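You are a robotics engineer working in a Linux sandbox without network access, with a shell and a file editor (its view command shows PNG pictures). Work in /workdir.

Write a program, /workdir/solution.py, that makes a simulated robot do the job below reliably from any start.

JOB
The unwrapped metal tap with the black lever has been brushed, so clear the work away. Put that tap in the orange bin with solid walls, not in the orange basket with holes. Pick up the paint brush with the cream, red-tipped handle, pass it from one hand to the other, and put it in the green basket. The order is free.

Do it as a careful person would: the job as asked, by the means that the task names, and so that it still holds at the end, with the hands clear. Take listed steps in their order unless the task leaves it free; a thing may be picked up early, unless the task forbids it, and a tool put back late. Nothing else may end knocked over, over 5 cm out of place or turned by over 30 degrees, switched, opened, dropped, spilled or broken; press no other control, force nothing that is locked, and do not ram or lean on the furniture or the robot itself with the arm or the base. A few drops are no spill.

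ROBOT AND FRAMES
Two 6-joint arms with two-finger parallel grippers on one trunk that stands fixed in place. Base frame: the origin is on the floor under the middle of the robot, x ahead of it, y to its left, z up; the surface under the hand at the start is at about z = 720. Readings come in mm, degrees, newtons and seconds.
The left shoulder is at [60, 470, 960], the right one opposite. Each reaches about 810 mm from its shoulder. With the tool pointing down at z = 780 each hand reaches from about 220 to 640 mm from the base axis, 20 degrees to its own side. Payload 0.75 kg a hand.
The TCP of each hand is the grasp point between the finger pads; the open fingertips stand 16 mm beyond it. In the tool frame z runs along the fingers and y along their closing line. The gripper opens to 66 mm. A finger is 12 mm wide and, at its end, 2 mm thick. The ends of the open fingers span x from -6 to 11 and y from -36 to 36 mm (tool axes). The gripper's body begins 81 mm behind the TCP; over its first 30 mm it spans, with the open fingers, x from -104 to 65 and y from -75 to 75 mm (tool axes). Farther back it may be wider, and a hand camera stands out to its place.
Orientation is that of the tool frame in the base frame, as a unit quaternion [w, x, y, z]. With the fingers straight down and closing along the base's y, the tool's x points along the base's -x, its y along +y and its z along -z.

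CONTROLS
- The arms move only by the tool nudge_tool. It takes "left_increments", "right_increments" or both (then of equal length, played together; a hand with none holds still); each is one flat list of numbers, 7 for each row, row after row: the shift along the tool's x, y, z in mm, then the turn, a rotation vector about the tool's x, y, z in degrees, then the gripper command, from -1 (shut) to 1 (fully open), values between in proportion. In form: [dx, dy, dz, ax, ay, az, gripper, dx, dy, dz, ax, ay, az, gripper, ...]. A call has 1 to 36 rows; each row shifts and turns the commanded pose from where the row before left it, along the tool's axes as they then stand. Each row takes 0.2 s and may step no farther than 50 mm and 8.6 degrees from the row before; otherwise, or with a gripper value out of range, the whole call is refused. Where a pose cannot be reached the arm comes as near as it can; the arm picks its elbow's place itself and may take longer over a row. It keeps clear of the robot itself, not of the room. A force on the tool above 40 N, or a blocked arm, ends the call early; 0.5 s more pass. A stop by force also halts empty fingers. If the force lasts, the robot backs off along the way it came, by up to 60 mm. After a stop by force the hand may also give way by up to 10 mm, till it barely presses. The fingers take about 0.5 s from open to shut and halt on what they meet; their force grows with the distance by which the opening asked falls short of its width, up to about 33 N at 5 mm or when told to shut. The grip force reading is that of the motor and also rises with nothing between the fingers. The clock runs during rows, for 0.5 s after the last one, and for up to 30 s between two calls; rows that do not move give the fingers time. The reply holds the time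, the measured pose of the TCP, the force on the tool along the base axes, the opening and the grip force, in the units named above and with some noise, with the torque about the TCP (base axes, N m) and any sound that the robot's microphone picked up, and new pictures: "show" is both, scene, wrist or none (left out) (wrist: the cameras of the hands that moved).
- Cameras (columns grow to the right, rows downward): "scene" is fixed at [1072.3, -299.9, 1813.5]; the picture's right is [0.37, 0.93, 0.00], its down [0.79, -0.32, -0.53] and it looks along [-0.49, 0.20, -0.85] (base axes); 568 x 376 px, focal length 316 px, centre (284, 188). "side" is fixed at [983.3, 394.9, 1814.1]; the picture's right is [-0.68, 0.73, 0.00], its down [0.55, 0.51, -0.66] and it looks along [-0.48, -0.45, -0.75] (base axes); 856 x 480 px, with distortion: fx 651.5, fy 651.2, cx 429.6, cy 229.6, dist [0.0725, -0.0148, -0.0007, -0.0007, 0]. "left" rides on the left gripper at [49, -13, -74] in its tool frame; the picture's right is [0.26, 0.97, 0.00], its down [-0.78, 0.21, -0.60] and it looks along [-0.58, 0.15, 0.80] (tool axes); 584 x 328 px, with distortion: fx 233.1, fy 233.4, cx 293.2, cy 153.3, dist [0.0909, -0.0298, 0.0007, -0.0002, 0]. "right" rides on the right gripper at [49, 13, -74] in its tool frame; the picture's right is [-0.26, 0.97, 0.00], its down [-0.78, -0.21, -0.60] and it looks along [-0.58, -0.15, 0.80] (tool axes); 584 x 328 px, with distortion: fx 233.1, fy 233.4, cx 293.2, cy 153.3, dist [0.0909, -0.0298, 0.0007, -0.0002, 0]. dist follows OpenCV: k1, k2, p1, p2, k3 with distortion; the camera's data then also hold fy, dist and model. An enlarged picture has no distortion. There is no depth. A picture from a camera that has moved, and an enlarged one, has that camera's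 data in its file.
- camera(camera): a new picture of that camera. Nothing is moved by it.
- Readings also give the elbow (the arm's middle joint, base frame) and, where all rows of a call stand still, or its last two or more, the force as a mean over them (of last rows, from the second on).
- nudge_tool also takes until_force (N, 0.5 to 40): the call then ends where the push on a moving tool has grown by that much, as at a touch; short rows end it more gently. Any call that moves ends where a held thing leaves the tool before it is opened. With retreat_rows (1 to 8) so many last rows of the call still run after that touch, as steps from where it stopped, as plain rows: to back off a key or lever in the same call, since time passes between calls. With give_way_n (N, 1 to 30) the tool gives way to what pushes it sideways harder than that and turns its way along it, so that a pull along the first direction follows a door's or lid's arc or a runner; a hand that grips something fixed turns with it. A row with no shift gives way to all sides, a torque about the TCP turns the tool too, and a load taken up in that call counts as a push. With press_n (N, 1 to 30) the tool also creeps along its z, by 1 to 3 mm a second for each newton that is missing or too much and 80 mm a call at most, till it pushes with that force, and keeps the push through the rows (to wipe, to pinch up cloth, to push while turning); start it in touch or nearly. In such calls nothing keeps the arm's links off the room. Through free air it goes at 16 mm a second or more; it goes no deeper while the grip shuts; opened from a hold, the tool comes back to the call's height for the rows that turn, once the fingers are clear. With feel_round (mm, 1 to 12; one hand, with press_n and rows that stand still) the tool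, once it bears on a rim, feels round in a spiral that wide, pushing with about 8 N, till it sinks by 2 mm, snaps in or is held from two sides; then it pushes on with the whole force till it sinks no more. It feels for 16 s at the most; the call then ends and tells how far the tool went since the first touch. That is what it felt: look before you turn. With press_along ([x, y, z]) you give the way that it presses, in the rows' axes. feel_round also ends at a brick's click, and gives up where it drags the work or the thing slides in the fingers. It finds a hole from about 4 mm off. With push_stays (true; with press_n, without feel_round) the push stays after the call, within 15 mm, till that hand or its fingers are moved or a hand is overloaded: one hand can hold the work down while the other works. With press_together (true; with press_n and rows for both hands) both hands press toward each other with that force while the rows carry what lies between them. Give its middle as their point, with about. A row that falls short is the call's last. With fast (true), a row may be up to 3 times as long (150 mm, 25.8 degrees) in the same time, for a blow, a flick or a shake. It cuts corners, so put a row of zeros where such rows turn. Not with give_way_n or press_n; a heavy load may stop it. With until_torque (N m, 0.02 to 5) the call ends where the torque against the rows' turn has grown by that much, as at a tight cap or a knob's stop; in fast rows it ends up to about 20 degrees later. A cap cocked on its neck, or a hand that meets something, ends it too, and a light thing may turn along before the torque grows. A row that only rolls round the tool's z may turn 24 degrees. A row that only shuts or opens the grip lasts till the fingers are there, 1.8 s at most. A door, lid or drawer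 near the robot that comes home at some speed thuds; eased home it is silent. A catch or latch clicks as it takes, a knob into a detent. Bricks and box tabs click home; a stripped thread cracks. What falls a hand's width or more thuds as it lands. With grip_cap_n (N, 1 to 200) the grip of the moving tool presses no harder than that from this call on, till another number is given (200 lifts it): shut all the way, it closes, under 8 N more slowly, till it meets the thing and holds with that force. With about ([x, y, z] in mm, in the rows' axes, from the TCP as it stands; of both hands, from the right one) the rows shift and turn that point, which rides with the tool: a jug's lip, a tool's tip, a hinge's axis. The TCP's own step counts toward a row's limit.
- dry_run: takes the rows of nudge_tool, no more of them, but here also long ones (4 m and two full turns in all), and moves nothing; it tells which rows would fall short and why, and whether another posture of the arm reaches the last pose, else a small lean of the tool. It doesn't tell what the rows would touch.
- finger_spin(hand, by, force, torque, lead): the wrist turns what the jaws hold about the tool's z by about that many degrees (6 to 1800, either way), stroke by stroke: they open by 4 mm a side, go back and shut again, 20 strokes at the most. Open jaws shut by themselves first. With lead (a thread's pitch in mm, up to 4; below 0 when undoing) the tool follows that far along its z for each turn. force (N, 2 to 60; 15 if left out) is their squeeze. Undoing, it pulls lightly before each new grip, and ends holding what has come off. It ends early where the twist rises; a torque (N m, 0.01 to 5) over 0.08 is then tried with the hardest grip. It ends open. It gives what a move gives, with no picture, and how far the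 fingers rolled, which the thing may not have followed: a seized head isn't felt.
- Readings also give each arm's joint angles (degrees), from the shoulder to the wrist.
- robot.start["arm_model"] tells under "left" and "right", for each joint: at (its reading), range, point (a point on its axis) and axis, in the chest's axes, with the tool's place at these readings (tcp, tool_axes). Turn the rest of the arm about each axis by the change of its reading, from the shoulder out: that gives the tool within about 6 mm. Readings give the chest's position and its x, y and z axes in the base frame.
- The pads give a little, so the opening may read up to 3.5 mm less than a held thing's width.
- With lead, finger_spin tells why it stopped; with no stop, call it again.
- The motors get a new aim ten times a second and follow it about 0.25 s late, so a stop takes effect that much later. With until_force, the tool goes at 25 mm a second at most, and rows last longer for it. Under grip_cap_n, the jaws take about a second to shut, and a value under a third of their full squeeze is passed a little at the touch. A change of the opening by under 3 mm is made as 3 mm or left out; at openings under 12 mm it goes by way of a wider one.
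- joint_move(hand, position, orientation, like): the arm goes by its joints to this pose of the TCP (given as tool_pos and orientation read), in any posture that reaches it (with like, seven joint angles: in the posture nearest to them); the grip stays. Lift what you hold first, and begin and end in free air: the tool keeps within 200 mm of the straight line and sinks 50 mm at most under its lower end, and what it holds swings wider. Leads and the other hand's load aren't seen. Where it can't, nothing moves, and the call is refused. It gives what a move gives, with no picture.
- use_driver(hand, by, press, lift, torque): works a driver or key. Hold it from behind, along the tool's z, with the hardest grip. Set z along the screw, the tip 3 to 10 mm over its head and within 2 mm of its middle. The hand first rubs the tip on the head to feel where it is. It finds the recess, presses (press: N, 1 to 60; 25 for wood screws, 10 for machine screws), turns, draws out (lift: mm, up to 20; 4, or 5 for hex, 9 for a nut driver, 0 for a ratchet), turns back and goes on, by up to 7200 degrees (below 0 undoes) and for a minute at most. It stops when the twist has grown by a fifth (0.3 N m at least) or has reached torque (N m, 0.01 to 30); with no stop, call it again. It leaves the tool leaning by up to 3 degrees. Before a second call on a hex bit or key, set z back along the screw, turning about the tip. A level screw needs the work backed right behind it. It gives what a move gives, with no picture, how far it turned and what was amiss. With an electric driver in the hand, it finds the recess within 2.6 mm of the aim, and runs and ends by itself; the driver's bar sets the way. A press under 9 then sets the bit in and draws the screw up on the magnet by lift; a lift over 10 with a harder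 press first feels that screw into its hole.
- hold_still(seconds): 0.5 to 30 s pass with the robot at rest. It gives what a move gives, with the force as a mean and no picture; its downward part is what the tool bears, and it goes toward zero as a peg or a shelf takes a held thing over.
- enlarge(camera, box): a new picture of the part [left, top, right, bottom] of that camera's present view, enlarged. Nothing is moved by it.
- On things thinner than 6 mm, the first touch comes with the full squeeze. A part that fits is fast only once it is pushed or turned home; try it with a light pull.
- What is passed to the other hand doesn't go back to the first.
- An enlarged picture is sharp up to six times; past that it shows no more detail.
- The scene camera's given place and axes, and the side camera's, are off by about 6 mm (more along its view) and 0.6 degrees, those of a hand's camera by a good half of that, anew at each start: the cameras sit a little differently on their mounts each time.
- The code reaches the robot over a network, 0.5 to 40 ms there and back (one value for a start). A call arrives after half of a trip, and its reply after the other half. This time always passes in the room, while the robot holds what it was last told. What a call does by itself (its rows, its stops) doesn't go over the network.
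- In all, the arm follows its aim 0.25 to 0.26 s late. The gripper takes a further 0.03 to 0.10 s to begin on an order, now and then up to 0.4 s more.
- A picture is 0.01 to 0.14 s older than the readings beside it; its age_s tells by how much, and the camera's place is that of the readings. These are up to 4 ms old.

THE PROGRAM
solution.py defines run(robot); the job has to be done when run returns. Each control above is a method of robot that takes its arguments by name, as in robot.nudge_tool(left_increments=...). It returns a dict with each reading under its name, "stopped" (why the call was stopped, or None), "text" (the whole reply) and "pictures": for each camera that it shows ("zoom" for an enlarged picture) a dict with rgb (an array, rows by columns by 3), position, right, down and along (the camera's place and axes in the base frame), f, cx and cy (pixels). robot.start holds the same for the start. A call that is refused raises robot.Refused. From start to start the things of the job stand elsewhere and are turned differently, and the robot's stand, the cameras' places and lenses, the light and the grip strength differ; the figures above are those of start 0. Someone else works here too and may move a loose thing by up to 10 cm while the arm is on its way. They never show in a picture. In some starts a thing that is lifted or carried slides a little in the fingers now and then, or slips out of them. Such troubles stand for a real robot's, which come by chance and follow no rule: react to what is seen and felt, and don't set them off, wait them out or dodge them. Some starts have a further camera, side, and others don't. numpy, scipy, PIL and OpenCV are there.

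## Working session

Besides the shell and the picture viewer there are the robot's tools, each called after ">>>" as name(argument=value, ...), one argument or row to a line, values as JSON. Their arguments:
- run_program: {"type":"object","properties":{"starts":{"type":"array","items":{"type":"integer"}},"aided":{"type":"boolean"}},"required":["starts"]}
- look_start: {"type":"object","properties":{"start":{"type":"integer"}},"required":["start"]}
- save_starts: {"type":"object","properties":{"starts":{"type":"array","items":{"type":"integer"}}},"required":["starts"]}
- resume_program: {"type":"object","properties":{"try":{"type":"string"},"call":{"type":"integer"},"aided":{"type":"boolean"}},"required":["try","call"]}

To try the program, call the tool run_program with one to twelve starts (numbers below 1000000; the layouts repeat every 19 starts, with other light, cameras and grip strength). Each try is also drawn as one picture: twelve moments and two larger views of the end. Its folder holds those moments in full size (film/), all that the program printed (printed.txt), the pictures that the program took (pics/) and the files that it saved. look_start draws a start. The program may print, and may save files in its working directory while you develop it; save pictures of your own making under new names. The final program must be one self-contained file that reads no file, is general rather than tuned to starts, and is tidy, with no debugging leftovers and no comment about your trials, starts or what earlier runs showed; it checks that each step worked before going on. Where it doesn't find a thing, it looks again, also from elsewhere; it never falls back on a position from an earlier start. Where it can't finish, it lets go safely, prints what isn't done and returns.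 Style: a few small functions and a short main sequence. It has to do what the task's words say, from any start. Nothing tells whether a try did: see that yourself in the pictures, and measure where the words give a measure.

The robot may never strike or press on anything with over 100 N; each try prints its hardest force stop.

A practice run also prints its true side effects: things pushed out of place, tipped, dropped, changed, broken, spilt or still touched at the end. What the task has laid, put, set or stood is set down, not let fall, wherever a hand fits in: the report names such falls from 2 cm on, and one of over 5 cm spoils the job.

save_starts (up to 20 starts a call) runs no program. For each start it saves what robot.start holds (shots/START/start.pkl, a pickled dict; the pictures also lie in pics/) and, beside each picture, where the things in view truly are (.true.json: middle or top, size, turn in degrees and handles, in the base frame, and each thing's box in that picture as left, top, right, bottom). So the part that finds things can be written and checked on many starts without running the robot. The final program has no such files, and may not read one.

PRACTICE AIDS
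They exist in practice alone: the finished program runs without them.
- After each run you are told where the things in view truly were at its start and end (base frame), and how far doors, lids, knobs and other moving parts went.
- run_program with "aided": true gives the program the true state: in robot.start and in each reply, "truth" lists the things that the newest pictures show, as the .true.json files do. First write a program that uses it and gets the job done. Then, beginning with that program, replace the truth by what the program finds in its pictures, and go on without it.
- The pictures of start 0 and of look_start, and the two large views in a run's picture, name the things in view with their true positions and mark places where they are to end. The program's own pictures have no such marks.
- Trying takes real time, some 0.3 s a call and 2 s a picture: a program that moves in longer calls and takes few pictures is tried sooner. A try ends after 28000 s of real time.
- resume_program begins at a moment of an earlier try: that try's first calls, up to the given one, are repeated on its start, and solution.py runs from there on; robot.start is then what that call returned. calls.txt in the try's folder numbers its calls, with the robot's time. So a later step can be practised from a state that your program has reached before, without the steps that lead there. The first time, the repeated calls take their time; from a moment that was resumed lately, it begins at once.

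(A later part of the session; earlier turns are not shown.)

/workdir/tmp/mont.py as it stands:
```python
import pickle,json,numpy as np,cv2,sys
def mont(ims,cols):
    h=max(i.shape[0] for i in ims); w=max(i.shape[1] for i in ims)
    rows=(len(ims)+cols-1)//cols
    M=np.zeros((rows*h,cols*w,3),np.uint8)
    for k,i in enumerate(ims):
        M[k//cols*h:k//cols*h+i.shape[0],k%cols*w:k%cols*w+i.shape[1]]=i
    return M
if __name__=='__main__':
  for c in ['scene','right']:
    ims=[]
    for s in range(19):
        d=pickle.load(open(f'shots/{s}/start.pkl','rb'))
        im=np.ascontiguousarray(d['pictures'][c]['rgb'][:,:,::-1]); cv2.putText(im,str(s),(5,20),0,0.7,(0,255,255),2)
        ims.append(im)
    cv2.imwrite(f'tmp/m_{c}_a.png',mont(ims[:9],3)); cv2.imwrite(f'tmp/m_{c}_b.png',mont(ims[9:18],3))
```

```bash
cd /workdir; cat tmp/final.py
```

```text
"""Clear the work away: the tap into the orange bin, the brush from hand to hand into the green basket.

Things are found by fitting models of their edges to pictures: roughly with the fixed cameras, then
exactly with the camera of the hand that goes to them. Lengths are in mm and angles in degrees.
"""
from copy import copy
from dataclasses import dataclass, replace

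import cv2
import numpy as np
from scipy.spatial.transform import Rotation as Rot

TABLE = 720.0
OPEN = 66.0
UP = np.array([0.0, 0.0, 1.0])
FINGERS_DOWN = Rot.from_euler("y", 180, degrees=True)
RNG = np.random.default_rng(0)


class Trouble(Exception):
    """A step did not work."""


# ---------------------------------------------------------------------------------------- poses
# A pose is [x, y, z, yaw, lean x, lean y]. Without lean, a thing lies level and a hand points down
# with its camera looking ahead along the yaw; the lean swings the fingers toward x and y.

def pose(place, yaw=0.0, lean=(0.0, 0.0)):
    return np.array([*place[:3], yaw, *lean[:2]], float)


def heading(yaw):
    return np.array([np.cos(np.radians(yaw)), np.sin(np.radians(yaw)), 0.0])


def angle(degrees):
    return (degrees + 180) % 360 - 180


def lean_of(q):
    return Rot.from_rotvec(q[..., [5, 4, 3]] * [1, -1, 0], degrees=True)


def turn_of(q):
    return lean_of(q) * Rot.from_rotvec(q[..., 3:4] * UP, degrees=True)


def pose_of(place, turn):
    lean, _ = Rot.align_vectors(turn.apply(UP), UP)
    about_x, about_y, _ = lean.as_rotvec(degrees=True)
    return pose(place, (lean.inv() * turn).as_rotvec(degrees=True)[2], (-about_y, about_x))


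def compose(frame, q):
    """The pose that is q when seen from the frame."""
    return pose_of(frame[:3] + turn_of(frame).apply(q[:3]), turn_of(frame) * turn_of(q))


def inverse(q):
    return pose_of(-turn_of(q).inv().apply(q[:3]), turn_of(q).inv())


def difference(a, b):
    return pose(a - b, angle(a[3] - b[3]), (a - b)[4:])


def distance(a, b):
    return np.linalg.norm(a[:3] - b[:3])


def above(q, height):
    return q + pose(height * UP)


# ------------------------------------------------------------------- what the things look like

@dataclass
class Thing:
    name: str
    shapes: list            # its edges, once for each way that it can lie
    box: tuple              # half its length, width and height
    grain: float            # the step of the search for it
    sure: float             # the score from which a fit counts as the thing
    hue: tuple = (0, 999)   # its colour's hue, and how far that may be off
    spots: tuple = ()       # (x, y, z, weight): where that colour speaks for or against it
    vantage: tuple = ()     # the pose, seen from the thing, from which a hand sees it well
    zones: tuple = ()       # where to search: (middle, leeway, a hand's pose that overlooks it)


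def edges(spacing, *lines):
    """Samples [point, direction, radius] along lines of (x, y, z) and tubes of (x, y, z, radius)."""
    rows = []
    for line in lines:
        line = np.array([[*corner, 0][:4] for corner in line], float)
        for a, b in zip(line, line[1:]):
            count = max(1, round(distance(a, b) / spacing))
            for *point, radius in np.linspace(a, b, 2 * count + 1)[1::2]:
                rows += [[*point, *(b - a)[:3] / distance(a, b), side] for side in {radius, -radius}]
    return np.array(rows)


def arch(x, y, radius, yaw, corners=4):
    """The upper part of a ring round a tube that runs along the yaw."""
    return [(x, y, 0) + radius * (np.sin(a) * heading(yaw + 90) + np.cos(a) * UP)
            for a in np.radians(np.linspace(-60, 60, corners))]


def tipped(shape, lean):
    turn = lean_of(pose(UP, 0, lean))
    return np.hstack([turn.apply(shape[:, :3]), turn.apply(shape[:, 3:6]), shape[:, 6:]])


def mirrored(shape):
    return shape * [1, -1, 1, 1, -1, 1, 1]


def both_halves(shape):
    return np.vstack([shape, mirrored(shape)])


def table_zones(height, ys):
    """Strips of the table, first for a thing that lies flat, then for one that rests on something."""
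    return [(pose((405, y, TABLE + height + rise)), leeway, pose((290, y, TABLE + 270)))
            for rise, leeway in ((0, (155, 125, 15, 180, 8)), (45, (200, 125, 60, 180, 24))) for y in ys]


def fingers(gap):
    half = gap / 2
    edge = edges(2, [(10.5, half + 1, 26), (2.3, half, -14.5), (-7.5, half, -14.5), (-21, half + 1.3, 24)])
    return Thing("fingers", [both_halves(edge)], (20, 36, 20), grain=3, sure=0.6)


TAP_EDGES = edges(
    3,
    # thread and nut
    [(-48, 0, 0, 10.3), (-33, 0, 0, 10.3)], *(arch(x, 0, 10.3, 0) for x in (-48, -43, -38)),
    [(-33, 0, 0, 13.5), (-26, 0, 0, 13.5)], arch(-33, 0, 15, 0, 3), arch(-26, 0, 15, 0, 3),
    # body, spout and nozzle
    [(-24, 0, 0, 10.1), (-14, 0, 0, 10.1)], [(-14, -10, 0), (-3, -12.6, 0), (5, -12.6, 0), (14, -11, 0)],
    [(14, 0, 0, 11.1), (26, 0, 0, 7.4), (30, -1, 0, 7.4), (36.4, -6.6, 0, 7.4), (42.6, -22, 0, 7.4)],
    [(42.6, -22, 0, 9.4), (47, -35, 0, 7.5)], arch(42.6, -22, 9.4, -71), arch(47, -35, 7.5, -71),
    # stem, hub and lever
    [(0, 13, 0, 10.8), (0, 24, 0, 10.8)], arch(0, 20, 11.4, 90), arch(0, 24, 11.4, 90),
    [(0, 24, 0, 8.8), (0, 35, 0, 8.8)],
    *([(8, 34.4 + y, 5), (17.5, 35 + y, 5), (32, 40 + y, 5), (59, 40.6 + y, 5)] for y in (-3, 3)))
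TAP = Thing(
    "tap", [tipped(TAP_EDGES, (-4.5, -4)), tipped(mirrored(TAP_EDGES), (-4.5, 4))], (60, 45, 15),
    grain=5, sure=0.42, spots=[(x, y, 0, -0.08) for x, y in ((-40, 0), (0, 0), (44, -25), (0, 25), (45, 40))],
    vantage=pose((-60, 0, 160)), zones=table_zones(13, (-290, -70, -470)))

BRUSH_EDGES = both_halves(edges(
    4,
    # outline from the red tip to the bristles, the seams across it, and the hole in the tip
    [(-107, 0, 4), (-107, 2, 4), (-103.7, 6.3, 4), (-87.3, 10, 4), (-65.7, 11.3, 3), (-44.4, 10.9, 3),
     (-15, 7.8, 3), (6.7, 7.5, 3), (27.3, 17.5, 3), (65, 17.5, 4), (100, 20, 3)],
    *([(x, 0, 4.7), (x, y, 4.7)] for x, y in ((-65.7, 10), (6.7, 7), (35, 16), (65, 16))),
    [(-86.6, 0, 4.7), (-84.6, 3.5, 4.7), (-80.6, 3.5, 4.7), (-78.6, 0, 4.7)]))
BRUSH = Thing(
    "brush", [BRUSH_EDGES], (108, 20, 6), grain=6, sure=0.72, hue=(355, 22),
    spots=[(x, 0, 4, 0.05) for x in (-70, -75, -92, -100)] + [(-55, 0, 4, -0.1), (-80, 22, 0, -0.05), (-80, -22, 0, -0.05)],
    vantage=pose((80, 0, 165), 180), zones=table_zones(6, (-100, -320, 120, 340)))
HANDLE = replace(BRUSH, shapes=[BRUSH_EDGES[BRUSH_EDGES[:, 0] < 36]])

BIN_EDGES = both_halves(edges(
    8,
    # outer and inner rim, from the low lip at the front; the corners of the walls
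    [(-135, 0, -58), (-135, 77, -58), (-65, 91, 0), (134, 90, 0), (134, 0, 0)],
    [(-65, 76, 0), (120, 76, 0), (120, 0, 0)],
    [(120, 76, 0), (116, 69, -135)], [(-135, 77, -58), (-103, 69, -135), (-103, 0, -135)]))
BIN = Thing(
    "orange bin", [BIN_EDGES], (135, 91, 60), grain=10, sure=1.25, hue=(22, 14),
    spots=[(x, y * side, z, 0.06) for side in (1, -1)
           for x, y, z in ((120, 40, -40), (0, 76, -40), (-80, 76, -50), (-125, 30, -80))],
    vantage=pose((-265, 0, 80), 0, (12, 0)),
    zones=[(pose((770, y, TABLE + 236)), (100, 110, 20, 30, 10), pose((480, y, TABLE + 330), 0, (12, 0)))
           for y in (-330, -480, -180)])

BASKET_EDGES = both_halves(edges(
    8,
    # outer rim, inner rim and floor
    *([(-x, 0, z), (-x, y - 14, z), (14 - x, y, z), (x - 14, y, z), (x, y - 14, z), (x, 0, z)]
      for x, y, z in ((146, 96, -3), (137, 87, 0), (118, 72, -97)))))
BASKET = Thing(
    "green basket", [BASKET_EDGES], (147, 97, 40), grain=12, sure=0.95, hue=(148, 28),
    spots=[(x, y, 0, 0.08) for x in (-110, 0, 110) for y in (-55, 55)],
    vantage=pose((-150, 0, 230)),
    zones=[(pose((400, y, TABLE + 99), -90), (130, 160, 20, 90, 10), pose((380, y + 170, TABLE + 380), -90))
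           for y in (290, 430, 130)])


@dataclass
class Grip:
    thing: Thing
    hand: np.ndarray        # the hand's pose, seen from the thing
    width: float


NUT = Grip(TAP, pose((-27.5, 0, 3)), 24)
FERRULE = Grip(BRUSH, pose((48, 0, 10), 180), 34)
NECK = Grip(BRUSH, pose((-9, 0, 10), 180), 16)


# -------------------------------------------------------------------------------------- seeing

class View:
    """A picture with its camera."""

    def __init__(self, picture):
        self.rgb, self.f = np.asarray(picture["rgb"]), float(picture["f"])
        self.cx, self.cy = float(picture["cx"]) - 0.5, float(picture["cy"]) - 0.5
        self.eye = np.array(picture["position"], float)
        self.axes = np.array([picture[name] for name in ("right", "down", "along")], float)

    def seen_from(self, frame):
        view, back = copy(self), turn_of(frame).inv()
        view.eye, view.axes = back.apply(self.eye - frame[:3]), back.apply(self.axes)
        return view

    def box_round(self, points):
        """The part of the picture that holds these points, or None if they are out of view."""
        x, y, z = self.axes @ (points - self.eye).T
        pixels = np.array([x, y]).T * self.f / np.maximum(z, 1)[:, None] + (self.cx, self.cy)
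        pixels = np.clip(pixels, 0, self.rgb.shape[1::-1]).astype(int)
        return [*pixels.min(0).tolist(), *pixels.max(0).tolist()] if np.ptp(pixels, axis=0).min() > 20 else None

    def edge_field(self, blur):
        """For each pixel, how clear an edge is there, as a vector at twice the edge's angle."""
        smooth = cv2.GaussianBlur(np.log(self.rgb.astype(np.float32) + 20), (0, 0), blur)
        down, right = np.gradient(smooth * blur, axis=(0, 1))
        doubled = ((right + 1j * down) ** 2).mean(2)
        strength = np.sqrt(abs(doubled)) + 1e-9
        field = doubled / strength / (cv2.GaussianBlur(strength, (0, 0), 2 * blur) + 0.015)
        return np.dstack([field.real, field.imag]).astype(np.float32)

    def tint(self, hue, width):
        """For each pixel, how much it has this hue, from 0 to 1."""
        hsv = cv2.cvtColor(cv2.GaussianBlur(self.rgb.astype(np.float32) + 10, (0, 0), 1.5), cv2.COLOR_RGB2HSV)
        return np.exp(-(angle(hsv[..., 0] - hue) / width) ** 4) * np.clip(hsv[..., 1] * 4 - 0.7, 0, 1)

    def project(self, shape, poses):
        """Columns, rows and normals of a shape's samples in the picture, one line for each pose."""
        turn = (self.axes @ turn_of(poses).as_matrix()).astype(np.float32)
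        place = ((poses[:, :3] - self.eye) @ self.axes.T).astype(np.float32)
        shape = shape.astype(np.float32)
        point = [turn[:, i] @ shape[:, :3].T + place[:, i, None] for i in range(3)]
        along = [turn[:, i] @ shape[:, 3:6].T for i in range(3)]
        normal = [along[i - 2] * point[i - 1] - along[i - 1] * point[i - 2] for i in range(3)]
        outward = shape[:, 6] / np.sqrt(sum(n * n for n in normal) + 1e-6)
        x, y, z = (p + outward * n for p, n in zip(point, normal))
        scale = self.f / np.maximum(z, 1)
        return x * scale + self.cx, y * scale + self.cy, normal[0], normal[1]

    def edge_score(self, field, shape, poses):
        u, v, nx, ny = self.project(shape, poses)
        found = cv2.remap(field, u, v, cv2.INTER_LINEAR)
        agreement = found[..., 0] * (nx * nx - ny * ny) + found[..., 1] * 2 * nx * ny
        return (agreement / (nx * nx + ny * ny + 1e-6)).mean(1)

    def tint_score(self, tint, spots, poses):
        if not spots:
            return 0
        spots = np.array(spots, float)
        u, v, _, _ = self.project(np.pad(spots[:, :3], ((0, 0), (0, 4))), poses)
        return cv2.remap(tint, u, v, cv2.INTER_LINEAR) @ spots[:, 3]


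def peaks(rate, leeway, cell, count=6):
    """The few separate poses that rate highest on a grid."""
    ticks = [np.arange(-(far // step), far // step + 1) * step for far, step in zip(leeway, cell)]
    grid = np.stack(np.meshgrid(*ticks), -1).reshape(-1, 6)
    scores = np.concatenate([rate(grid[i:i + 1000]) for i in range(0, len(grid), 1000)])
    for _ in range(count):
        best = grid[scores.argmax()]
        scores[(abs(grid - best) < 2.5 * cell).all(1)] -= 10
        yield best


def climb(rate, q, spread, rounds=10, count=240):
    """The pose near q that rates highest, by drawing poses round the best of the draw before."""
    cloud = q + RNG.standard_normal((count, 6)) * spread
    for _ in range(rounds):
        best = cloud[np.argsort(-rate(cloud))[:count // 6]]
        steps, q = best - q, best.mean(0)
        cloud = q + RNG.standard_normal((count, len(best))) @ steps / len(best) ** 0.5
    return q


def match(view, thing, guess, leeway):
    """Score and pose of the thing's best fit within a leeway (x, y, z, yaw, lean) of the guess."""
    if view is None:
        return 0.0, guess
    view, leeway = view.seen_from(guess), np.array([*leeway, leeway[-1]], float)
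    away = np.linalg.norm(view.eye)
    pixels = thing.grain * view.f / away
    sharp, tint = view.edge_field(max(pixels / 10, 0.7)), view.tint(*thing.hue)
    rough, medium = (cv2.GaussianBlur(sharp, (0, 0), pixels * share) for share in (0.45, 0.2))
    cell = thing.grain * np.array([1, 1, 1.5 * away / max(thing.box), 110 / max(thing.box), 5, 5])
    spread = 0.6 * np.minimum(leeway, cell)
    along_sight = np.eye(6)
    along_sight[2, :3] = view.eye / max(view.eye[2], away / 3)

    def rater(field, shape):
        def rate(steps):
            poses, off = steps @ along_sight, abs(steps / leeway)
            doubt = 0.02 * (off[:, [2, 4, 5]] ** 2).sum(1) + np.maximum(off - 1.2, 0).sum(1)
            return view.edge_score(field, shape, poses) + view.tint_score(tint, thing.spots, poses) - doubt
        return rate

    def refine(shape, q):
        q = climb(rater(sharp, shape), climb(rater(medium, shape), q, 0.7 * spread), 0.35 * spread)
        return rater(sharp, shape)(q[None])[0], shape, q

    fits = [refine(shape, climb(rater(rough, shape), q, spread))
            for shape in thing.shapes for q in peaks(rater(rough, shape[::3]), leeway, cell)]
    for _ in range(5):
        score, shape, q = max(fits, key=lambda fit: fit[0])
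        fits.append(refine(shape, q + RNG.standard_normal(6) * spread * 0.4))
    return score, compose(guess, q @ along_sight)


def corners(thing, guess, leeway):
    """The corners of the room that the thing may take up."""
    half = np.array(thing.box if leeway[3] < 45 else (thing.box[0], *thing.box[::2])) + leeway[:3]
    signs = np.array([(x, y, z) for x in (-1, 1) for y in (-1, 1) for z in (-1, 1)])
    return guess[:3] + turn_of(guess).apply(signs * half)


def enlarged(robot, camera, box):
    return box and View(robot.enlarge(camera=camera, box=box)["pictures"]["zoom"])


def fixed_view(robot, camera, points):
    return enlarged(robot, camera, View(robot.start["pictures"][camera]).box_round(points))


# -------------------------------------------------------------------------------------- the arms

class Arm:
    """One arm: pose is where it reads, aim where it was told to go, and load the grip it holds."""

    def __init__(self, robot, side):
        self.robot, self.side, self.sign = robot, side, 1 if side == "left" else -1
        self.shoulder = np.array([60.0, 470.0 * self.sign, 960.0])
        self.opening, self.load, self.free_place = OPEN, None, None
        self.read(robot.start)
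        self.aim = self.pose
        self.mount = View(robot.start["pictures"][side]).seen_from(self.pose)

    def read(self, reply):
        turn = Rot.from_quat(np.roll(reply[f"{self.side}_orientation"], -1)) * FINGERS_DOWN
        self.pose = pose_of(reply[f"{self.side}_tool_pos"], turn)
        self.gap, self.push = reply[f"{self.side}_finger_gap"], reply[f"{self.side}_wrist_force"][2]
        if self.load and self.gap < 5:
            name, self.load = self.load.thing.name, None
            raise Trouble(f"the {name} has left the {self.side} hand")

    def park(self):
        """Go high and to the side, clear of the work and of the cameras' view."""
        home = pose((330, 380 * self.sign, TABLE + 360))
        self.read(self.robot.joint_move(
            hand=self.side, position=home[:3].tolist(), like=list(self.robot.start[f"{self.side}_joint angles"]),
            orientation=np.roll(FINGERS_DOWN.as_quat(), 1).tolist()))
        self.aim = home

    def in_reach(self, q):
        """The pose, leaning outward as far as it takes for the wrist to be within the arm's length."""
        outward = (q[:2] - self.shoulder[:2]) / np.linalg.norm(q[:2] - self.shoulder[:2])
        while distance(q[:3] + lean_of(q).apply(200 * UP), self.shoulder) > 595 and np.hypot(*q[4:]) < 60:
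            q = q + pose((0, 0, 0), 0, outward / 2)
        return q

    def in_range(self, q):
        """The pose with its yaw within the wrist's range, which is just under a full turn."""
        middle = np.degrees(np.arctan2(q[1] - self.shoulder[1], q[0] - self.shoulder[0]))
        twist = self.aim[3] + angle(q[3] - self.aim[3]) - middle
        return pose(q, middle + np.clip(twist if abs(twist) < 185 else angle(twist), -172, 172), q[4:])

    def follow(self, way):
        rows = []
        for a, b in zip(way, way[1:]):
            back = (turn_of(a) * FINGERS_DOWN).inv()
            turn = (back * turn_of(b) * FINGERS_DOWN).as_rotvec(degrees=True)
            rows += [*back.apply((b - a)[:3]).tolist(), *turn.tolist(), 2 * self.opening / OPEN - 1]
        reply = self.robot.nudge_tool(**{f"{self.side}_increments": rows})
        try:
            self.read(reply)
        finally:
            nearest = min(way, key=lambda q: np.linalg.norm(difference(q, self.pose) * [1, 1, 1, 5, 5, 5]))
            self.aim = nearest if reply["stopped"] else way[-1]
        if reply["stopped"]:
            raise Trouble(f"the {self.side} arm was stopped: {reply['stopped']}")

    def move(self, goal, step=30):
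        goal = self.in_reach(self.in_range(goal))
        change = goal - self.aim
        count = int(max(distance(goal, self.aim) / step, (abs(change[3]) + np.hypot(*change[4:])) / 7)) + 1
        way = np.linspace(self.aim, goal, count + 1)
        for first in range(0, count, 36):
            self.follow(way[first:first + 37])

    def trim(self, goal, step=15):
        """Move by what is missing between the reading and the goal, which makes up for the joints' give."""
        self.move(self.aim + difference(self.in_reach(goal), self.pose), step)

    def set_fingers(self, opening):
        self.opening = float(opening)
        self.follow([self.aim] * 4)

    def feel_down(self, goal, margin):
        """Go down through the margin round the goal until something is touched, then ease off."""
        self.move(above(goal, margin + 24), step=20)
        for height in (margin + 10, margin):
            self.trim(above(goal, height))
        free = self.push
        for _ in range(2 * margin // 3):
            free = min(free, self.push)
            self.move(above(self.aim, -3))
            if self.push > free + 5:
                self.move(above(self.aim, 4))
                return True
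        return False

    def lift_off(self):
        """Rise until the fingertips are just free, so that they drag nothing along as they open."""
        ground = self.pose[2]
        for _ in range(10):
            if self.pose[2] < ground + 2.5:
                self.move(above(self.aim, 3))

    def close_on(self, grip):
        self.set_fingers(0)
        if abs(self.gap - grip.width) > 7:
            raise Trouble(f"the {self.side} fingers shut to {self.gap:.0f} mm, not on the {grip.thing.name}")
        self.load = grip

    def let_go(self):
        self.load = None
        self.set_fingers(min(self.gap + 22, OPEN))

    def withdraw(self):
        """Leave the work: an empty hand opens, a level hand draws back, and the hand rises."""
        if not self.load and self.opening == 0:
            self.let_go()
        if np.hypot(*self.aim[4:]) > 60:
            self.move(compose(self.aim, pose(70 * UP)), step=20)
        self.move(above(self.aim, max(TABLE + 270 - self.aim[2], 0)), step=20)
        if not self.load:
            self.set_fingers(OPEN)

    def rate(self, thing, guess, leeway):
        """Score and pose of the thing in the hand's camera, measured from the fingertips in its picture."""
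        self.read(self.robot.hold_still(seconds=0.5))
        tips, slack = fingers(self.gap), (12, 12, 14, 0.4, 0.4)
        points = [*corners(thing, compose(inverse(self.pose), guess), leeway),
                  *corners(tips, np.zeros(6), (0, 0, -10, 0))]
        view = enlarged(self.robot, self.side, self.mount.box_round(np.array(points)))
        score, seen = match(view, tips, self.pose, slack)
        if score > tips.sure:
            view.eye += (self.pose - seen)[:3]
        return match(view, thing, guess, leeway)

    def look(self, thing, guess, leeway):
        score, seen = self.rate(thing, guess, leeway)
        if score < thing.sure:
            raise Unseen(f"the {self.side} camera does not show the {thing.name}")
        return seen

    def levelled(self, seen):
        """A slight lean of a thing at rest is the hand's own: turn it away, about the hand."""
        if np.hypot(*seen[4:]) > 13:
            return seen
        return pose(self.pose[:3] + lean_of(seen).inv().apply((seen - self.pose)[:3]), seen[3])


class Unseen(Trouble):
    """A thing is not where it was looked for."""


# --------------------------------------------------------------------------------------- finding

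def hints(arm, thing):
    """Poses where the thing may be, from the fixed cameras and then from the hand's, zone by zone."""
    for camera in [name for name in ("scene", "side") if name in arm.robot.start["pictures"]] + [arm.side]:
        for middle, leeway, lookout in thing.zones:
            if camera == arm.side:
                arm.move(lookout)
                score, seen = arm.rate(thing, middle, leeway)
            else:
                view = fixed_view(arm.robot, camera, corners(thing, middle, leeway))
                score, seen = match(view, thing, middle, leeway)
            if score > 0.8 * thing.sure:
                yield pose(seen, seen[3])


def inspect(arm, thing, seen):
    """Look at the thing from its vantage, until it is seen where it was expected."""
    for _ in range(3):
        arm.move(compose(compose(pose(seen, seen[3]), thing.vantage), pose((0, -22 * arm.sign, 0))))
        expected, seen = seen, arm.levelled(arm.look(thing, seen, (55, 55, 25, 25, 20)))
        if distance(seen, expected) < 30:
            break
    return seen


def find(arm, thing):
    for hint in hints(arm, thing):
        try:
            return inspect(arm, thing, hint)
        except Unseen:
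            arm.withdraw()
            arm.park()
    raise Unseen(f"the {thing.name} was not found")


class Container:
    """The bin or the basket: found by the empty hand, then watched by the scene camera."""

    def __init__(self, arm, thing):
        self.robot, self.thing, self.pose = arm.robot, thing, find(arm, thing)
        leeway = (45, 45, 5, 8, 2)
        view = fixed_view(self.robot, "scene", corners(thing, self.pose, leeway))
        _, self.watched = match(view, thing, self.pose, leeway)
        arm.park()

    def has_moved(self):
        leeway = (110, 110, 3, 35, 1)
        view = fixed_view(self.robot, "scene", corners(self.thing, self.watched, leeway))
        score_here, _ = match(view, self.thing, self.watched, (4, 4, 3, 2, 1))
        score, seen = match(view, self.thing, self.watched, leeway)
        if score < max(score_here + 0.15, 0.7 * self.thing.sure):
            return False
        self.pose, self.watched = self.pose + difference(seen, self.watched) * [1, 1, 0, 1, 0, 0], seen
        return True


# -------------------------------------------------------------------------------------- handling

def pick(arm, grip):
    """Take the thing from where it lies, unless the hand holds it already."""
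    if arm.load:
        return
    seen = find(arm, grip.thing)
    for _ in range(3):
        arm.move(above(compose(seen, grip.hand), 52))
        expected, seen = seen, arm.levelled(arm.look(grip.thing, seen, (22, 22, 14, 12, 12)))
        if distance(seen, expected) < 12:
            break
    arm.opening = grip.width + 24
    arm.feel_down(compose(seen, grip.hand), 10)
    arm.close_on(grip)
    arm.free_place = arm.aim
    arm.move(above(arm.aim, 90), step=15)


def put_tap_in_bin(arm, target):
    pick(arm, NUT)
    while True:
        goal = compose(target.pose, pose((-72, 0, -95), 0, (25, 0)))
        if arm.aim[2] < TABLE + 200:
            arm.move(pose((430, goal[1], max(arm.aim[2], TABLE + 140)), goal[3]))
        arm.move(compose(target.pose, pose((-250, 0, 60), 0, (25, 0))))
        arm.move(above(goal, 130))
        if not target.has_moved():
            break
    if not arm.feel_down(goal, 27):
        raise Trouble("the tap met no ground in the bin")
    arm.let_go()
    released = compose(pose(arm.pose, arm.pose[3]), inverse(NUT.hand))
    arm.withdraw()
    arm.move(compose(target.pose, pose((-150, 20, 45), 0, (10, 0))))
    arm.rate(TAP, released, (30, 30, 20, 30, 24))


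def pass_brush(giver, taker):
    """The giver holds the brush upright by its ferrule; the taker comes from the other side to its neck."""
    pick(giver, FERRULE)
    giver.move(pose((400, -120, TABLE + 150), 90))
    giver.move(pose((400, -90, TABLE + 190), 90, (0, 90)))
    brush = giver.look(BRUSH, compose(giver.pose, inverse(FERRULE.hand)), (30, 10, 15, 12, 24))
    brush = compose(brush, pose((0, 0, 0), 0, (0, 180)))
    taker.move(pose((400, 130, TABLE + 290), -90))
    taker.move(compose(brush, NECK.hand + pose((20, 0, 95))))
    brush = taker.look(HANDLE, brush, (60, 70, 45, 20, 24))
    for standoff in (35, -4, -4, -4, -4, -4):
        taker.trim(compose(brush, above(NECK.hand, standoff)))
        brush = taker.look(HANDLE, brush, (20, 20, 15, 10, 12))
        miss = abs(compose(inverse(brush), taker.pose) - above(NECK.hand, -4))[:3]
        if (miss < (7, 4, 3)).all():
            break
    if (miss > (14, 10, 6)).any():
        raise Trouble("the hands did not meet at the brush")
    taker.close_on(NECK)
    taker.free_place = pose((400, -60, TABLE + 16), -90)
    giver.let_go()
    giver.withdraw()
    taker.withdraw()


def put_brush_in_basket(arm, target):
    pick(arm, NECK)
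    while True:
        arm.move(above(arm.aim, max(TABLE + 200 - arm.aim[2], 0)))
        arm.move(above(target.pose, 110))
        if not target.has_moved():
            break
    brush = arm.look(HANDLE, compose(arm.pose, inverse(NECK.hand)), (35, 8, 20, 8, 24))
    laid = compose(target.pose, pose((0, 0, -88), 180))
    if not arm.feel_down(compose(laid, compose(inverse(brush), arm.pose)), 21):
        raise Trouble("the brush met no ground in the basket")
    arm.lift_off()
    arm.let_go()
    arm.withdraw()
    inspect(arm, BRUSH, laid)


def attempt(arms, step, *details):
    """Do a step; after trouble, get clear of the work and begin it again."""
    for tries_left in reversed(range(6)):
        try:
            return step(*details)
        except (Trouble, arms[0].robot.Refused) as trouble:
            print(f"Trouble: {trouble}")
            if not tries_left:
                raise Trouble(trouble) from None
            for arm in arms:
                arm.withdraw()
                if not arm.load:
                    arm.park()


def run(robot):
    left, right = arms = Arm(robot, "left"), Arm(robot, "right")
    left.park()
    right.park()
    attempt([right], put_tap_in_bin, right, attempt([right], Container, right, BIN))
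    right.park()
    basket = attempt([left], Container, left, BASKET)
    attempt(arms, pass_brush, right, left)
    right.park()
    attempt([left], put_brush_in_basket, left, basket)
    left.park()
```

```bash
cd /workdir; cat tmp/devtail.py; cat tmp/lib.py; ls runs | tail -30
```

```text
# ---- dev logging
import pickle, time
np.set_printoptions(precision=1,suppress=True,linewidth=200)
_LOG=open('log.txt','w'); _M=[]
def log(*a): print(*a,file=_LOG,flush=True)
_match=match
def match(view,thing,guess,leeway):
    t=time.process_time(); s,q=_match(view,thing,guess,leeway)
    log('  M%d'%len(_M),thing.name,'%.2f'%s,q,'d',difference(q,guess),'%.1fs'%(time.process_time()-t))
    _M.append((view and {k:copy(v) for k,v in vars(view).items()},vars(thing),guess,leeway,s,q)); return s,q
_read=Arm.read
def _r(s,o):
    try: _read(s,o)
    finally:
        log(s.side[0],'t',o['time_s'],s.pose,'F',np.array(o[s.side+'_wrist_force']),'gap',s.gap,'q',np.array(o[s.side+'_joint angles'])[3:],o['stopped'] or '',[v for k,v in o.items() if 'sound' in k] or '')
        if o['stopped']: log(o['text'][:600])
Arm.read=_r
_move=Arm.move
def _m(s,g,*a,**k): log(' >',g); return _move(s,g,*a,**k)
Arm.move=_m
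_run=run
def run(robot):
    try: _run(robot)
    finally: pickle.dump([m for m in _M if m[1]['name']!='fingers' or m[4]<.8],open('data.pkl','wb'))
import numpy as np, cv2, json, glob, pickle
from mont import mont
from scipy.spatial.transform import Rotation as Rot
np.set_printoptions(precision=1,suppress=True,linewidth=160)
def load(f):
    p=json.load(open(f.replace('.png','.json')))
    for k in ['position','right','down','along','dist']:
        if k in p: p[k]=np.array(p[k])
    p['rgb']=np.ascontiguousarray(cv2.imread(f)[:,:,::-1]); return p
def project(p,X):
    d=np.asarray(X,float)-p['position']; z=d@p['along']; z=np.maximum(z,1e-3)
    x,y=d@p['right']/z,d@p['down']/z
    if 'dist' in p:
        r2=np.minimum(x*x+y*y,2.5); k=1+p['dist'][0]*r2+p['dist'][1]*r2*r2; x,y=x*k,y*k
    return np.stack([p['cx']+p['f']*x-.5,p['cy']+p.get('fy',p['f'])*y-.5],-1)
def ray(p,u,v):
    d=p['along']+p['right']*(u+.5-p['cx'])/p['f']+p['down']*(v+.5-p['cy'])/p['f']; return d/np.linalg.norm(d)
def hit(p,u,v,z):
    d=ray(p,u,v); return p['position']+d*(z-p['position'][2])/d[2]
def tri(*obs):
    A=np.zeros((3,3));b=np.zeros(3)
    for p,u,v in obs:
        d=ray(p,u,v);M=np.eye(3)-np.outer(d,d);A+=M;b+=M@p['position']
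    return np.linalg.solve(A,b)
def plan(p,x0,x1,y0,y1,z,mm=1.0):
    X,Y=np.meshgrid(np.arange(x0,x1,mm),np.arange(y0,y1,mm),indexing='ij')
    uv=project(p,np.stack([X,Y,np.full(X.shape,z)],-1)).astype(np.float32)
    return cv2.remap(p['rgb'],uv[...,0],uv[...,1],cv2.INTER_LINEAR)
def grid(im,x0,y0,mm,step=50):
    im=im.copy()
    for x in np.arange(np.ceil(x0/step)*step,x0+im.shape[0]*mm,step):
        r=int((x-x0)/mm); im[r,::3]=(0,255,255); cv2.putText(im,str(int(x)),(0,r+10),0,0.35,(255,255,0))
    for y in np.arange(np.ceil(y0/step)*step,y0+im.shape[1]*mm,step):
        r=int((y-y0)/mm); im[::3,r]=(0,255,255); cv2.putText(im,str(int(y)),(r+1,22),0,0.35,(255,255,0))
    return im
def save(f,im): cv2.imwrite(f,np.ascontiguousarray(im[:,:,::-1]))
def oplan(p,c,yaw,a0,a1,b0,b1,mm):
    A,B=np.meshgrid(np.arange(a0,a1,mm),np.arange(b1,b0,-mm))
    y=np.radians(yaw); X=np.array(c)+A[...,None]*[np.cos(y),np.sin(y),0]+B[...,None]*[-np.sin(y),np.cos(y),0]
    uv=project(p,X).astype(np.float32)
    im=cv2.remap(p['rgb'],uv[...,0],uv[...,1],cv2.INTER_CUBIC)
    for a in range(int(np.ceil(a0/10)*10),a1,10):
        u=int((a-a0)/mm); im[::6 if a else 2,u]=(0,255,255); cv2.putText(im,str(a),(u-8,10),0,0.35,(255,255,0))
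    for b in range(int(np.ceil(b0/10)*10)+10,b1,10):
        v=int((b1-b)/mm); im[v,::6 if b else 2]=(0,255,255); cv2.putText(im,str(b),(0,v+3),0,0.35,(255,255,0))
    return im
006_start29
006_start30
006_start31
006_start32
006_start33
006_start34
006_start35
006_start36
007_start38
007_start39
007_start40
007_start41
007_start42
007_start43
007_start44
007_start45
007_start46
007_start47
007_start48
007_start49
008_start57
008_start58
009_start59
009_start60
009_start61
009_start62
009_start63
009_start64
009_start65
009_start66
```

```bash
cd /workdir/runs; ls 009_start65; grep -n -B30 -A25 -m1 "stopped\|force on\|above 40\|40 N" 009_start65/log.txt | cut -c1-260
```

```text
calls.txt
data.pkl
film
film.png
log.txt
pics
printed.txt
solution.py
54-r t 45.1 [ 700.2 -338.4  883.3   -4.5   24.8   -2.1] F [10.6  2.1  2.7] gap 25.1 q [42.9 -8.9 60.9 21.1]  
55- > [ 703.4 -336.9  892.1   -4.4   26.4   -1.9]
56-r t 45.8 [ 700.5 -338.4  881.5   -4.5   25.    -2. ] F [10.3  1.8  4.2] gap 25.1 q [43.3 -9.  60.4 21.3]  
57- > [ 703.4 -336.9  889.1   -4.4   26.4   -1.9]
58-r t 46.5 [ 701.  -338.2  881.4   -4.6   25.1   -2. ] F [7.8 1.4 4.9] gap 25.1 q [43.4 -9.  60.1 21.3]  
59- > [ 703.4 -336.9  886.1   -4.4   26.4   -1.9]
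60-r t 47.3 [ 700.8 -338.4  878.3   -4.6   25.1   -2. ] F [ 2.9 -0.6  3.1] gap 25.1 q [43.7 -9.1 59.7 21.4]  
61- > [ 703.4 -336.9  883.1   -4.4   26.4   -1.9]
62-r t 48.0 [ 701.4 -338.1  876.2   -4.5   25.2   -1.9] F [6.2 0.6 5.9] gap 25.1 q [43.9 -9.1 59.3 21.5]  
63- > [ 703.4 -336.9  880.1   -4.4   26.4   -1.9]
64-r t 48.7 [ 701.1 -338.   873.1   -4.5   25.2   -1.9] F [7.3 1.5 4.7] gap 25.1 q [44.4 -9.2 58.8 21.6]  
65- > [ 703.4 -336.9  877.1   -4.4   26.4   -1.9]
66-r t 49.5 [ 700.8 -338.   869.9   -4.5   25.2   -1.9] F [6.3 1.7 4.5] gap 25.1 q [44.8 -9.2 58.2 21.7]  
67- > [ 703.4 -336.9  874.1   -4.4   26.4   -1.9]
68-r t 50.2 [ 700.6 -337.9  866.3   -4.5   25.2   -1.9] F [6.2 1.  4.3] gap 25.1 q [45.3 -9.3 57.7 21.8]  
69- > [ 703.4 -336.9  871.1   -4.4   26.4   -1.9]
70-r t 51.0 [ 701.  -337.6  863.1   -4.5   25.2   -1.9] F [5.6 0.6 5.6] gap 25.1 q [45.3 -9.3 57.3 21.9]  
71- > [ 703.4 -336.9  868.1   -4.4   26.4   -1.9]
72-r t 51.8 [ 701.3 -337.5  860.3   -4.3   25.2   -1.9] F [7.2 2.4 4.4] gap 25.1 q [45.4 -9.3 57.  21.9]  
73- > [ 703.4 -336.9  865.1   -4.4   26.4   -1.9]
74-r t 52.5 [ 701.1 -337.6  857.9   -4.3   25.4   -1.9] F [6.  1.9 5. ] gap 25.1 q [45.8 -9.4 56.5 21.9]  
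75- > [ 703.4 -336.9  862.1   -4.4   26.4   -1.9]
76-r t 53.3 [ 701.7 -336.8  856.4   -4.5   25.6   -1.9] F [15.6  3.9  7.5] gap 25.1 q [46.2 -9.5 55.8 22.1]  
77- > [ 703.4 -336.9  859.1   -4.4   26.4   -1.9]
78-r t 54.0 [ 702.2 -336.2  856.1   -4.5   25.8   -1.8] F [10.1  2.8  8.6] gap 25.1 q [46.3 -9.5 55.5 22.2]  
79- > [ 703.4 -336.9  863.1   -4.4   26.4   -1.9]
80-r t 54.7 [ 702.2 -336.2  855.8   -4.5   25.8   -1.8] F [-12.5  -3.5   3.2] gap 25.1 q [46.3 -9.5 55.5 22.3]  
81-r t 56.5 [ 702.8 -336.7  855.5   -4.5   25.9   -1.9] F [-16.4  -5.4  -1.7] gap 47.1 q [46.4 -9.6 55.3 22.3]  
82- > [ 703.4 -336.9  990.    -4.4   26.4   -1.9]
83-r t 58.4 [ 702.4 -337.4  949.1   -4.5   26.4   -2. ] F [-1.9 -0.1 -8.9] gap 47.1 q [32.9 -8.6 70.4 19.7]  
84:r t 59.5 [ 703.8 -336.8  954.1   -4.2   27.3   -1.7] F [20.2  5.   6.9] gap 66.0 q [33.2 -8.6 69.7 19.4] stopped in row 2 (right hand): the force on the tool passed its limit at 40 N (the readings are from after the stop); the commanded pose is now the meas
85-time_s: 59.5
86-left_tool_pos: [332.7, 380.2, 1072.6]
87-left_orientation: [-0.016, 0.0, 1.0, 0.005]
88-left_wrist_force: [-2.2, -0.6, -1.6]
89-left_mean force: [13.47, -3.47, 7.41]
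90-left_wrist_torque: [0.1, -0.19, 0.05]
91-left_finger_gap: 66.0
92-left_grip_force: 0.1
93-left_joint angles: [18.2, -12.4, 0.0, 101.2, 0.0, 93.2, 18.2]
94-left_elbow: [54.0, 472.0, 1266.0]
95-right_tool_pos: [703.8, -336.8, 954.1]
96-right_orientation: [0.236, 0.036, 0.971, -0.006]
97-right_wrist_force: [20.2, 5.0, 6.9]
98-right_mean force: [18.02, 4.58, -2.21]
99-right_wrist_torque: [-0.02, 0.41, -0.05]
100-right_finger_gap: 66.0
101-right_grip_force: 0.0
102-righ
103- > [ 703.4 -336.9  990.    -4.4   30.3   -1.1]
104-r t 60.2 [ 703.4 -337.2  953.2   -4.2   27.1   -1.7] F [21.5  5.1  5.3] gap 66.0 q [33.4 -8.6 69.7 19.4]  
105-r t 61.4 [ 703.4 -337.2  953.2   -4.2   27.1   -1.7] F [21.2  5.5  6.5] gap 66.0 q [33.4 -8.6 69.7 19.4]  
106-r t 63.4 [ 335.1 -379.1 1073.    -0.1   -1.3   -0.5] F [13.   5.3  4.9] gap 66.0 q [101.    0.   92.6  18.3]  
107-  M11 tap 0.28 [ 505.3 -276.9  730.9   94.8    2.    -0.5] d [100.3  13.1  -2.1  94.8   2.   -0.5] 2.5s
108-  M12 tap 0.35 [ 293.7   49.   733.9 -167.9    3.     9.5] d [-111.3  119.     0.9 -167.9    3.     9.5] 1.9s
109- > [ 357.    40.1  893.9 -167.9   -0.     0. ]
```

```bash
cd /workdir/runs; grep -n "basket" 009_start63/log.txt | head; cat 009_start63/printed.txt | head -20
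```

```text
87:  M13 green basket 1.44 [401.9 264.  832.  -91.9  -4.2  -2.6] d [  1.9 -26.   13.   -1.9  -4.2  -2.6] 0.9s
92:  M15 green basket 1.20 [397.1 275.9 826.7 -93.7   2.7   7.3] d [-4.8 11.9 -5.3 -1.9  2.7  7.3] 1.0s
93:  M16 green basket 1.39 [407.  268.3 848.3 -92.5  -0.5  -0.9] d [20.3 20.8  2.6  1.3 -0.5 -0.9] 0.8s
172:  M32 green basket 1.22 [407.  268.8 849.6 -92.5  -0.5  -0.8] d [ 0.   0.6  1.2 -0.1 -0.   0.1] 0.8s
173:  M33 green basket 1.22 [407.1 268.8 849.6 -92.5  -0.5  -0.8] d [ 0.1  0.6  1.3 -0.   0.   0.1] 1.0s
217:  M36 green basket 1.22 [407.1 268.7 849.4 -92.4  -0.4  -0.8] d [0.1 0.5 1.  0.1 0.2 0.1] 0.9s
218:  M37 green basket 1.22 [407.1 268.7 849.4 -92.4  -0.4  -0.8] d [0.1 0.5 1.1 0.1 0.2 0.1] 0.9s
262:  M40 green basket 1.21 [407.1 268.8 849.4 -92.5  -0.4  -0.8] d [ 0.1  0.5  1.1 -0.   0.1  0.1] 0.9s
263:  M41 green basket 1.21 [407.1 268.8 849.4 -92.5  -0.4  -0.8] d [0.1 0.5 1.1 0.  0.1 0.2] 0.9s
307:  M44 green basket 1.20 [407.1 268.7 849.5 -92.5  -0.4  -0.8] d [ 0.1  0.4  1.2 -0.   0.1  0.1] 0.9s
Trouble: the brush met no ground in the basket
Trouble: the brush met no ground in the basket
Trouble: the brush met no ground in the basket
Trouble: the brush met no ground in the basket
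Trouble: the brush met no ground in the basket
Trouble: the brush met no ground in the basket
Traceback (most recent call last):
  File "solution.py", line 666, in run
    try: _run(robot)
         ~~~~^^^^^^^
  File "solution.py", line 640, in run
    attempt([left], put_brush_in_basket, left, basket)
    ~~~~~~~^^^^^^^^^^^^^^^^^^^^^^^^^^^^^^^^^^^^^^^^^^^
  File "solution.py", line 624, in attempt
    raise Trouble(trouble) from None
<run_path>.Trouble: the brush met no ground in the basket
```

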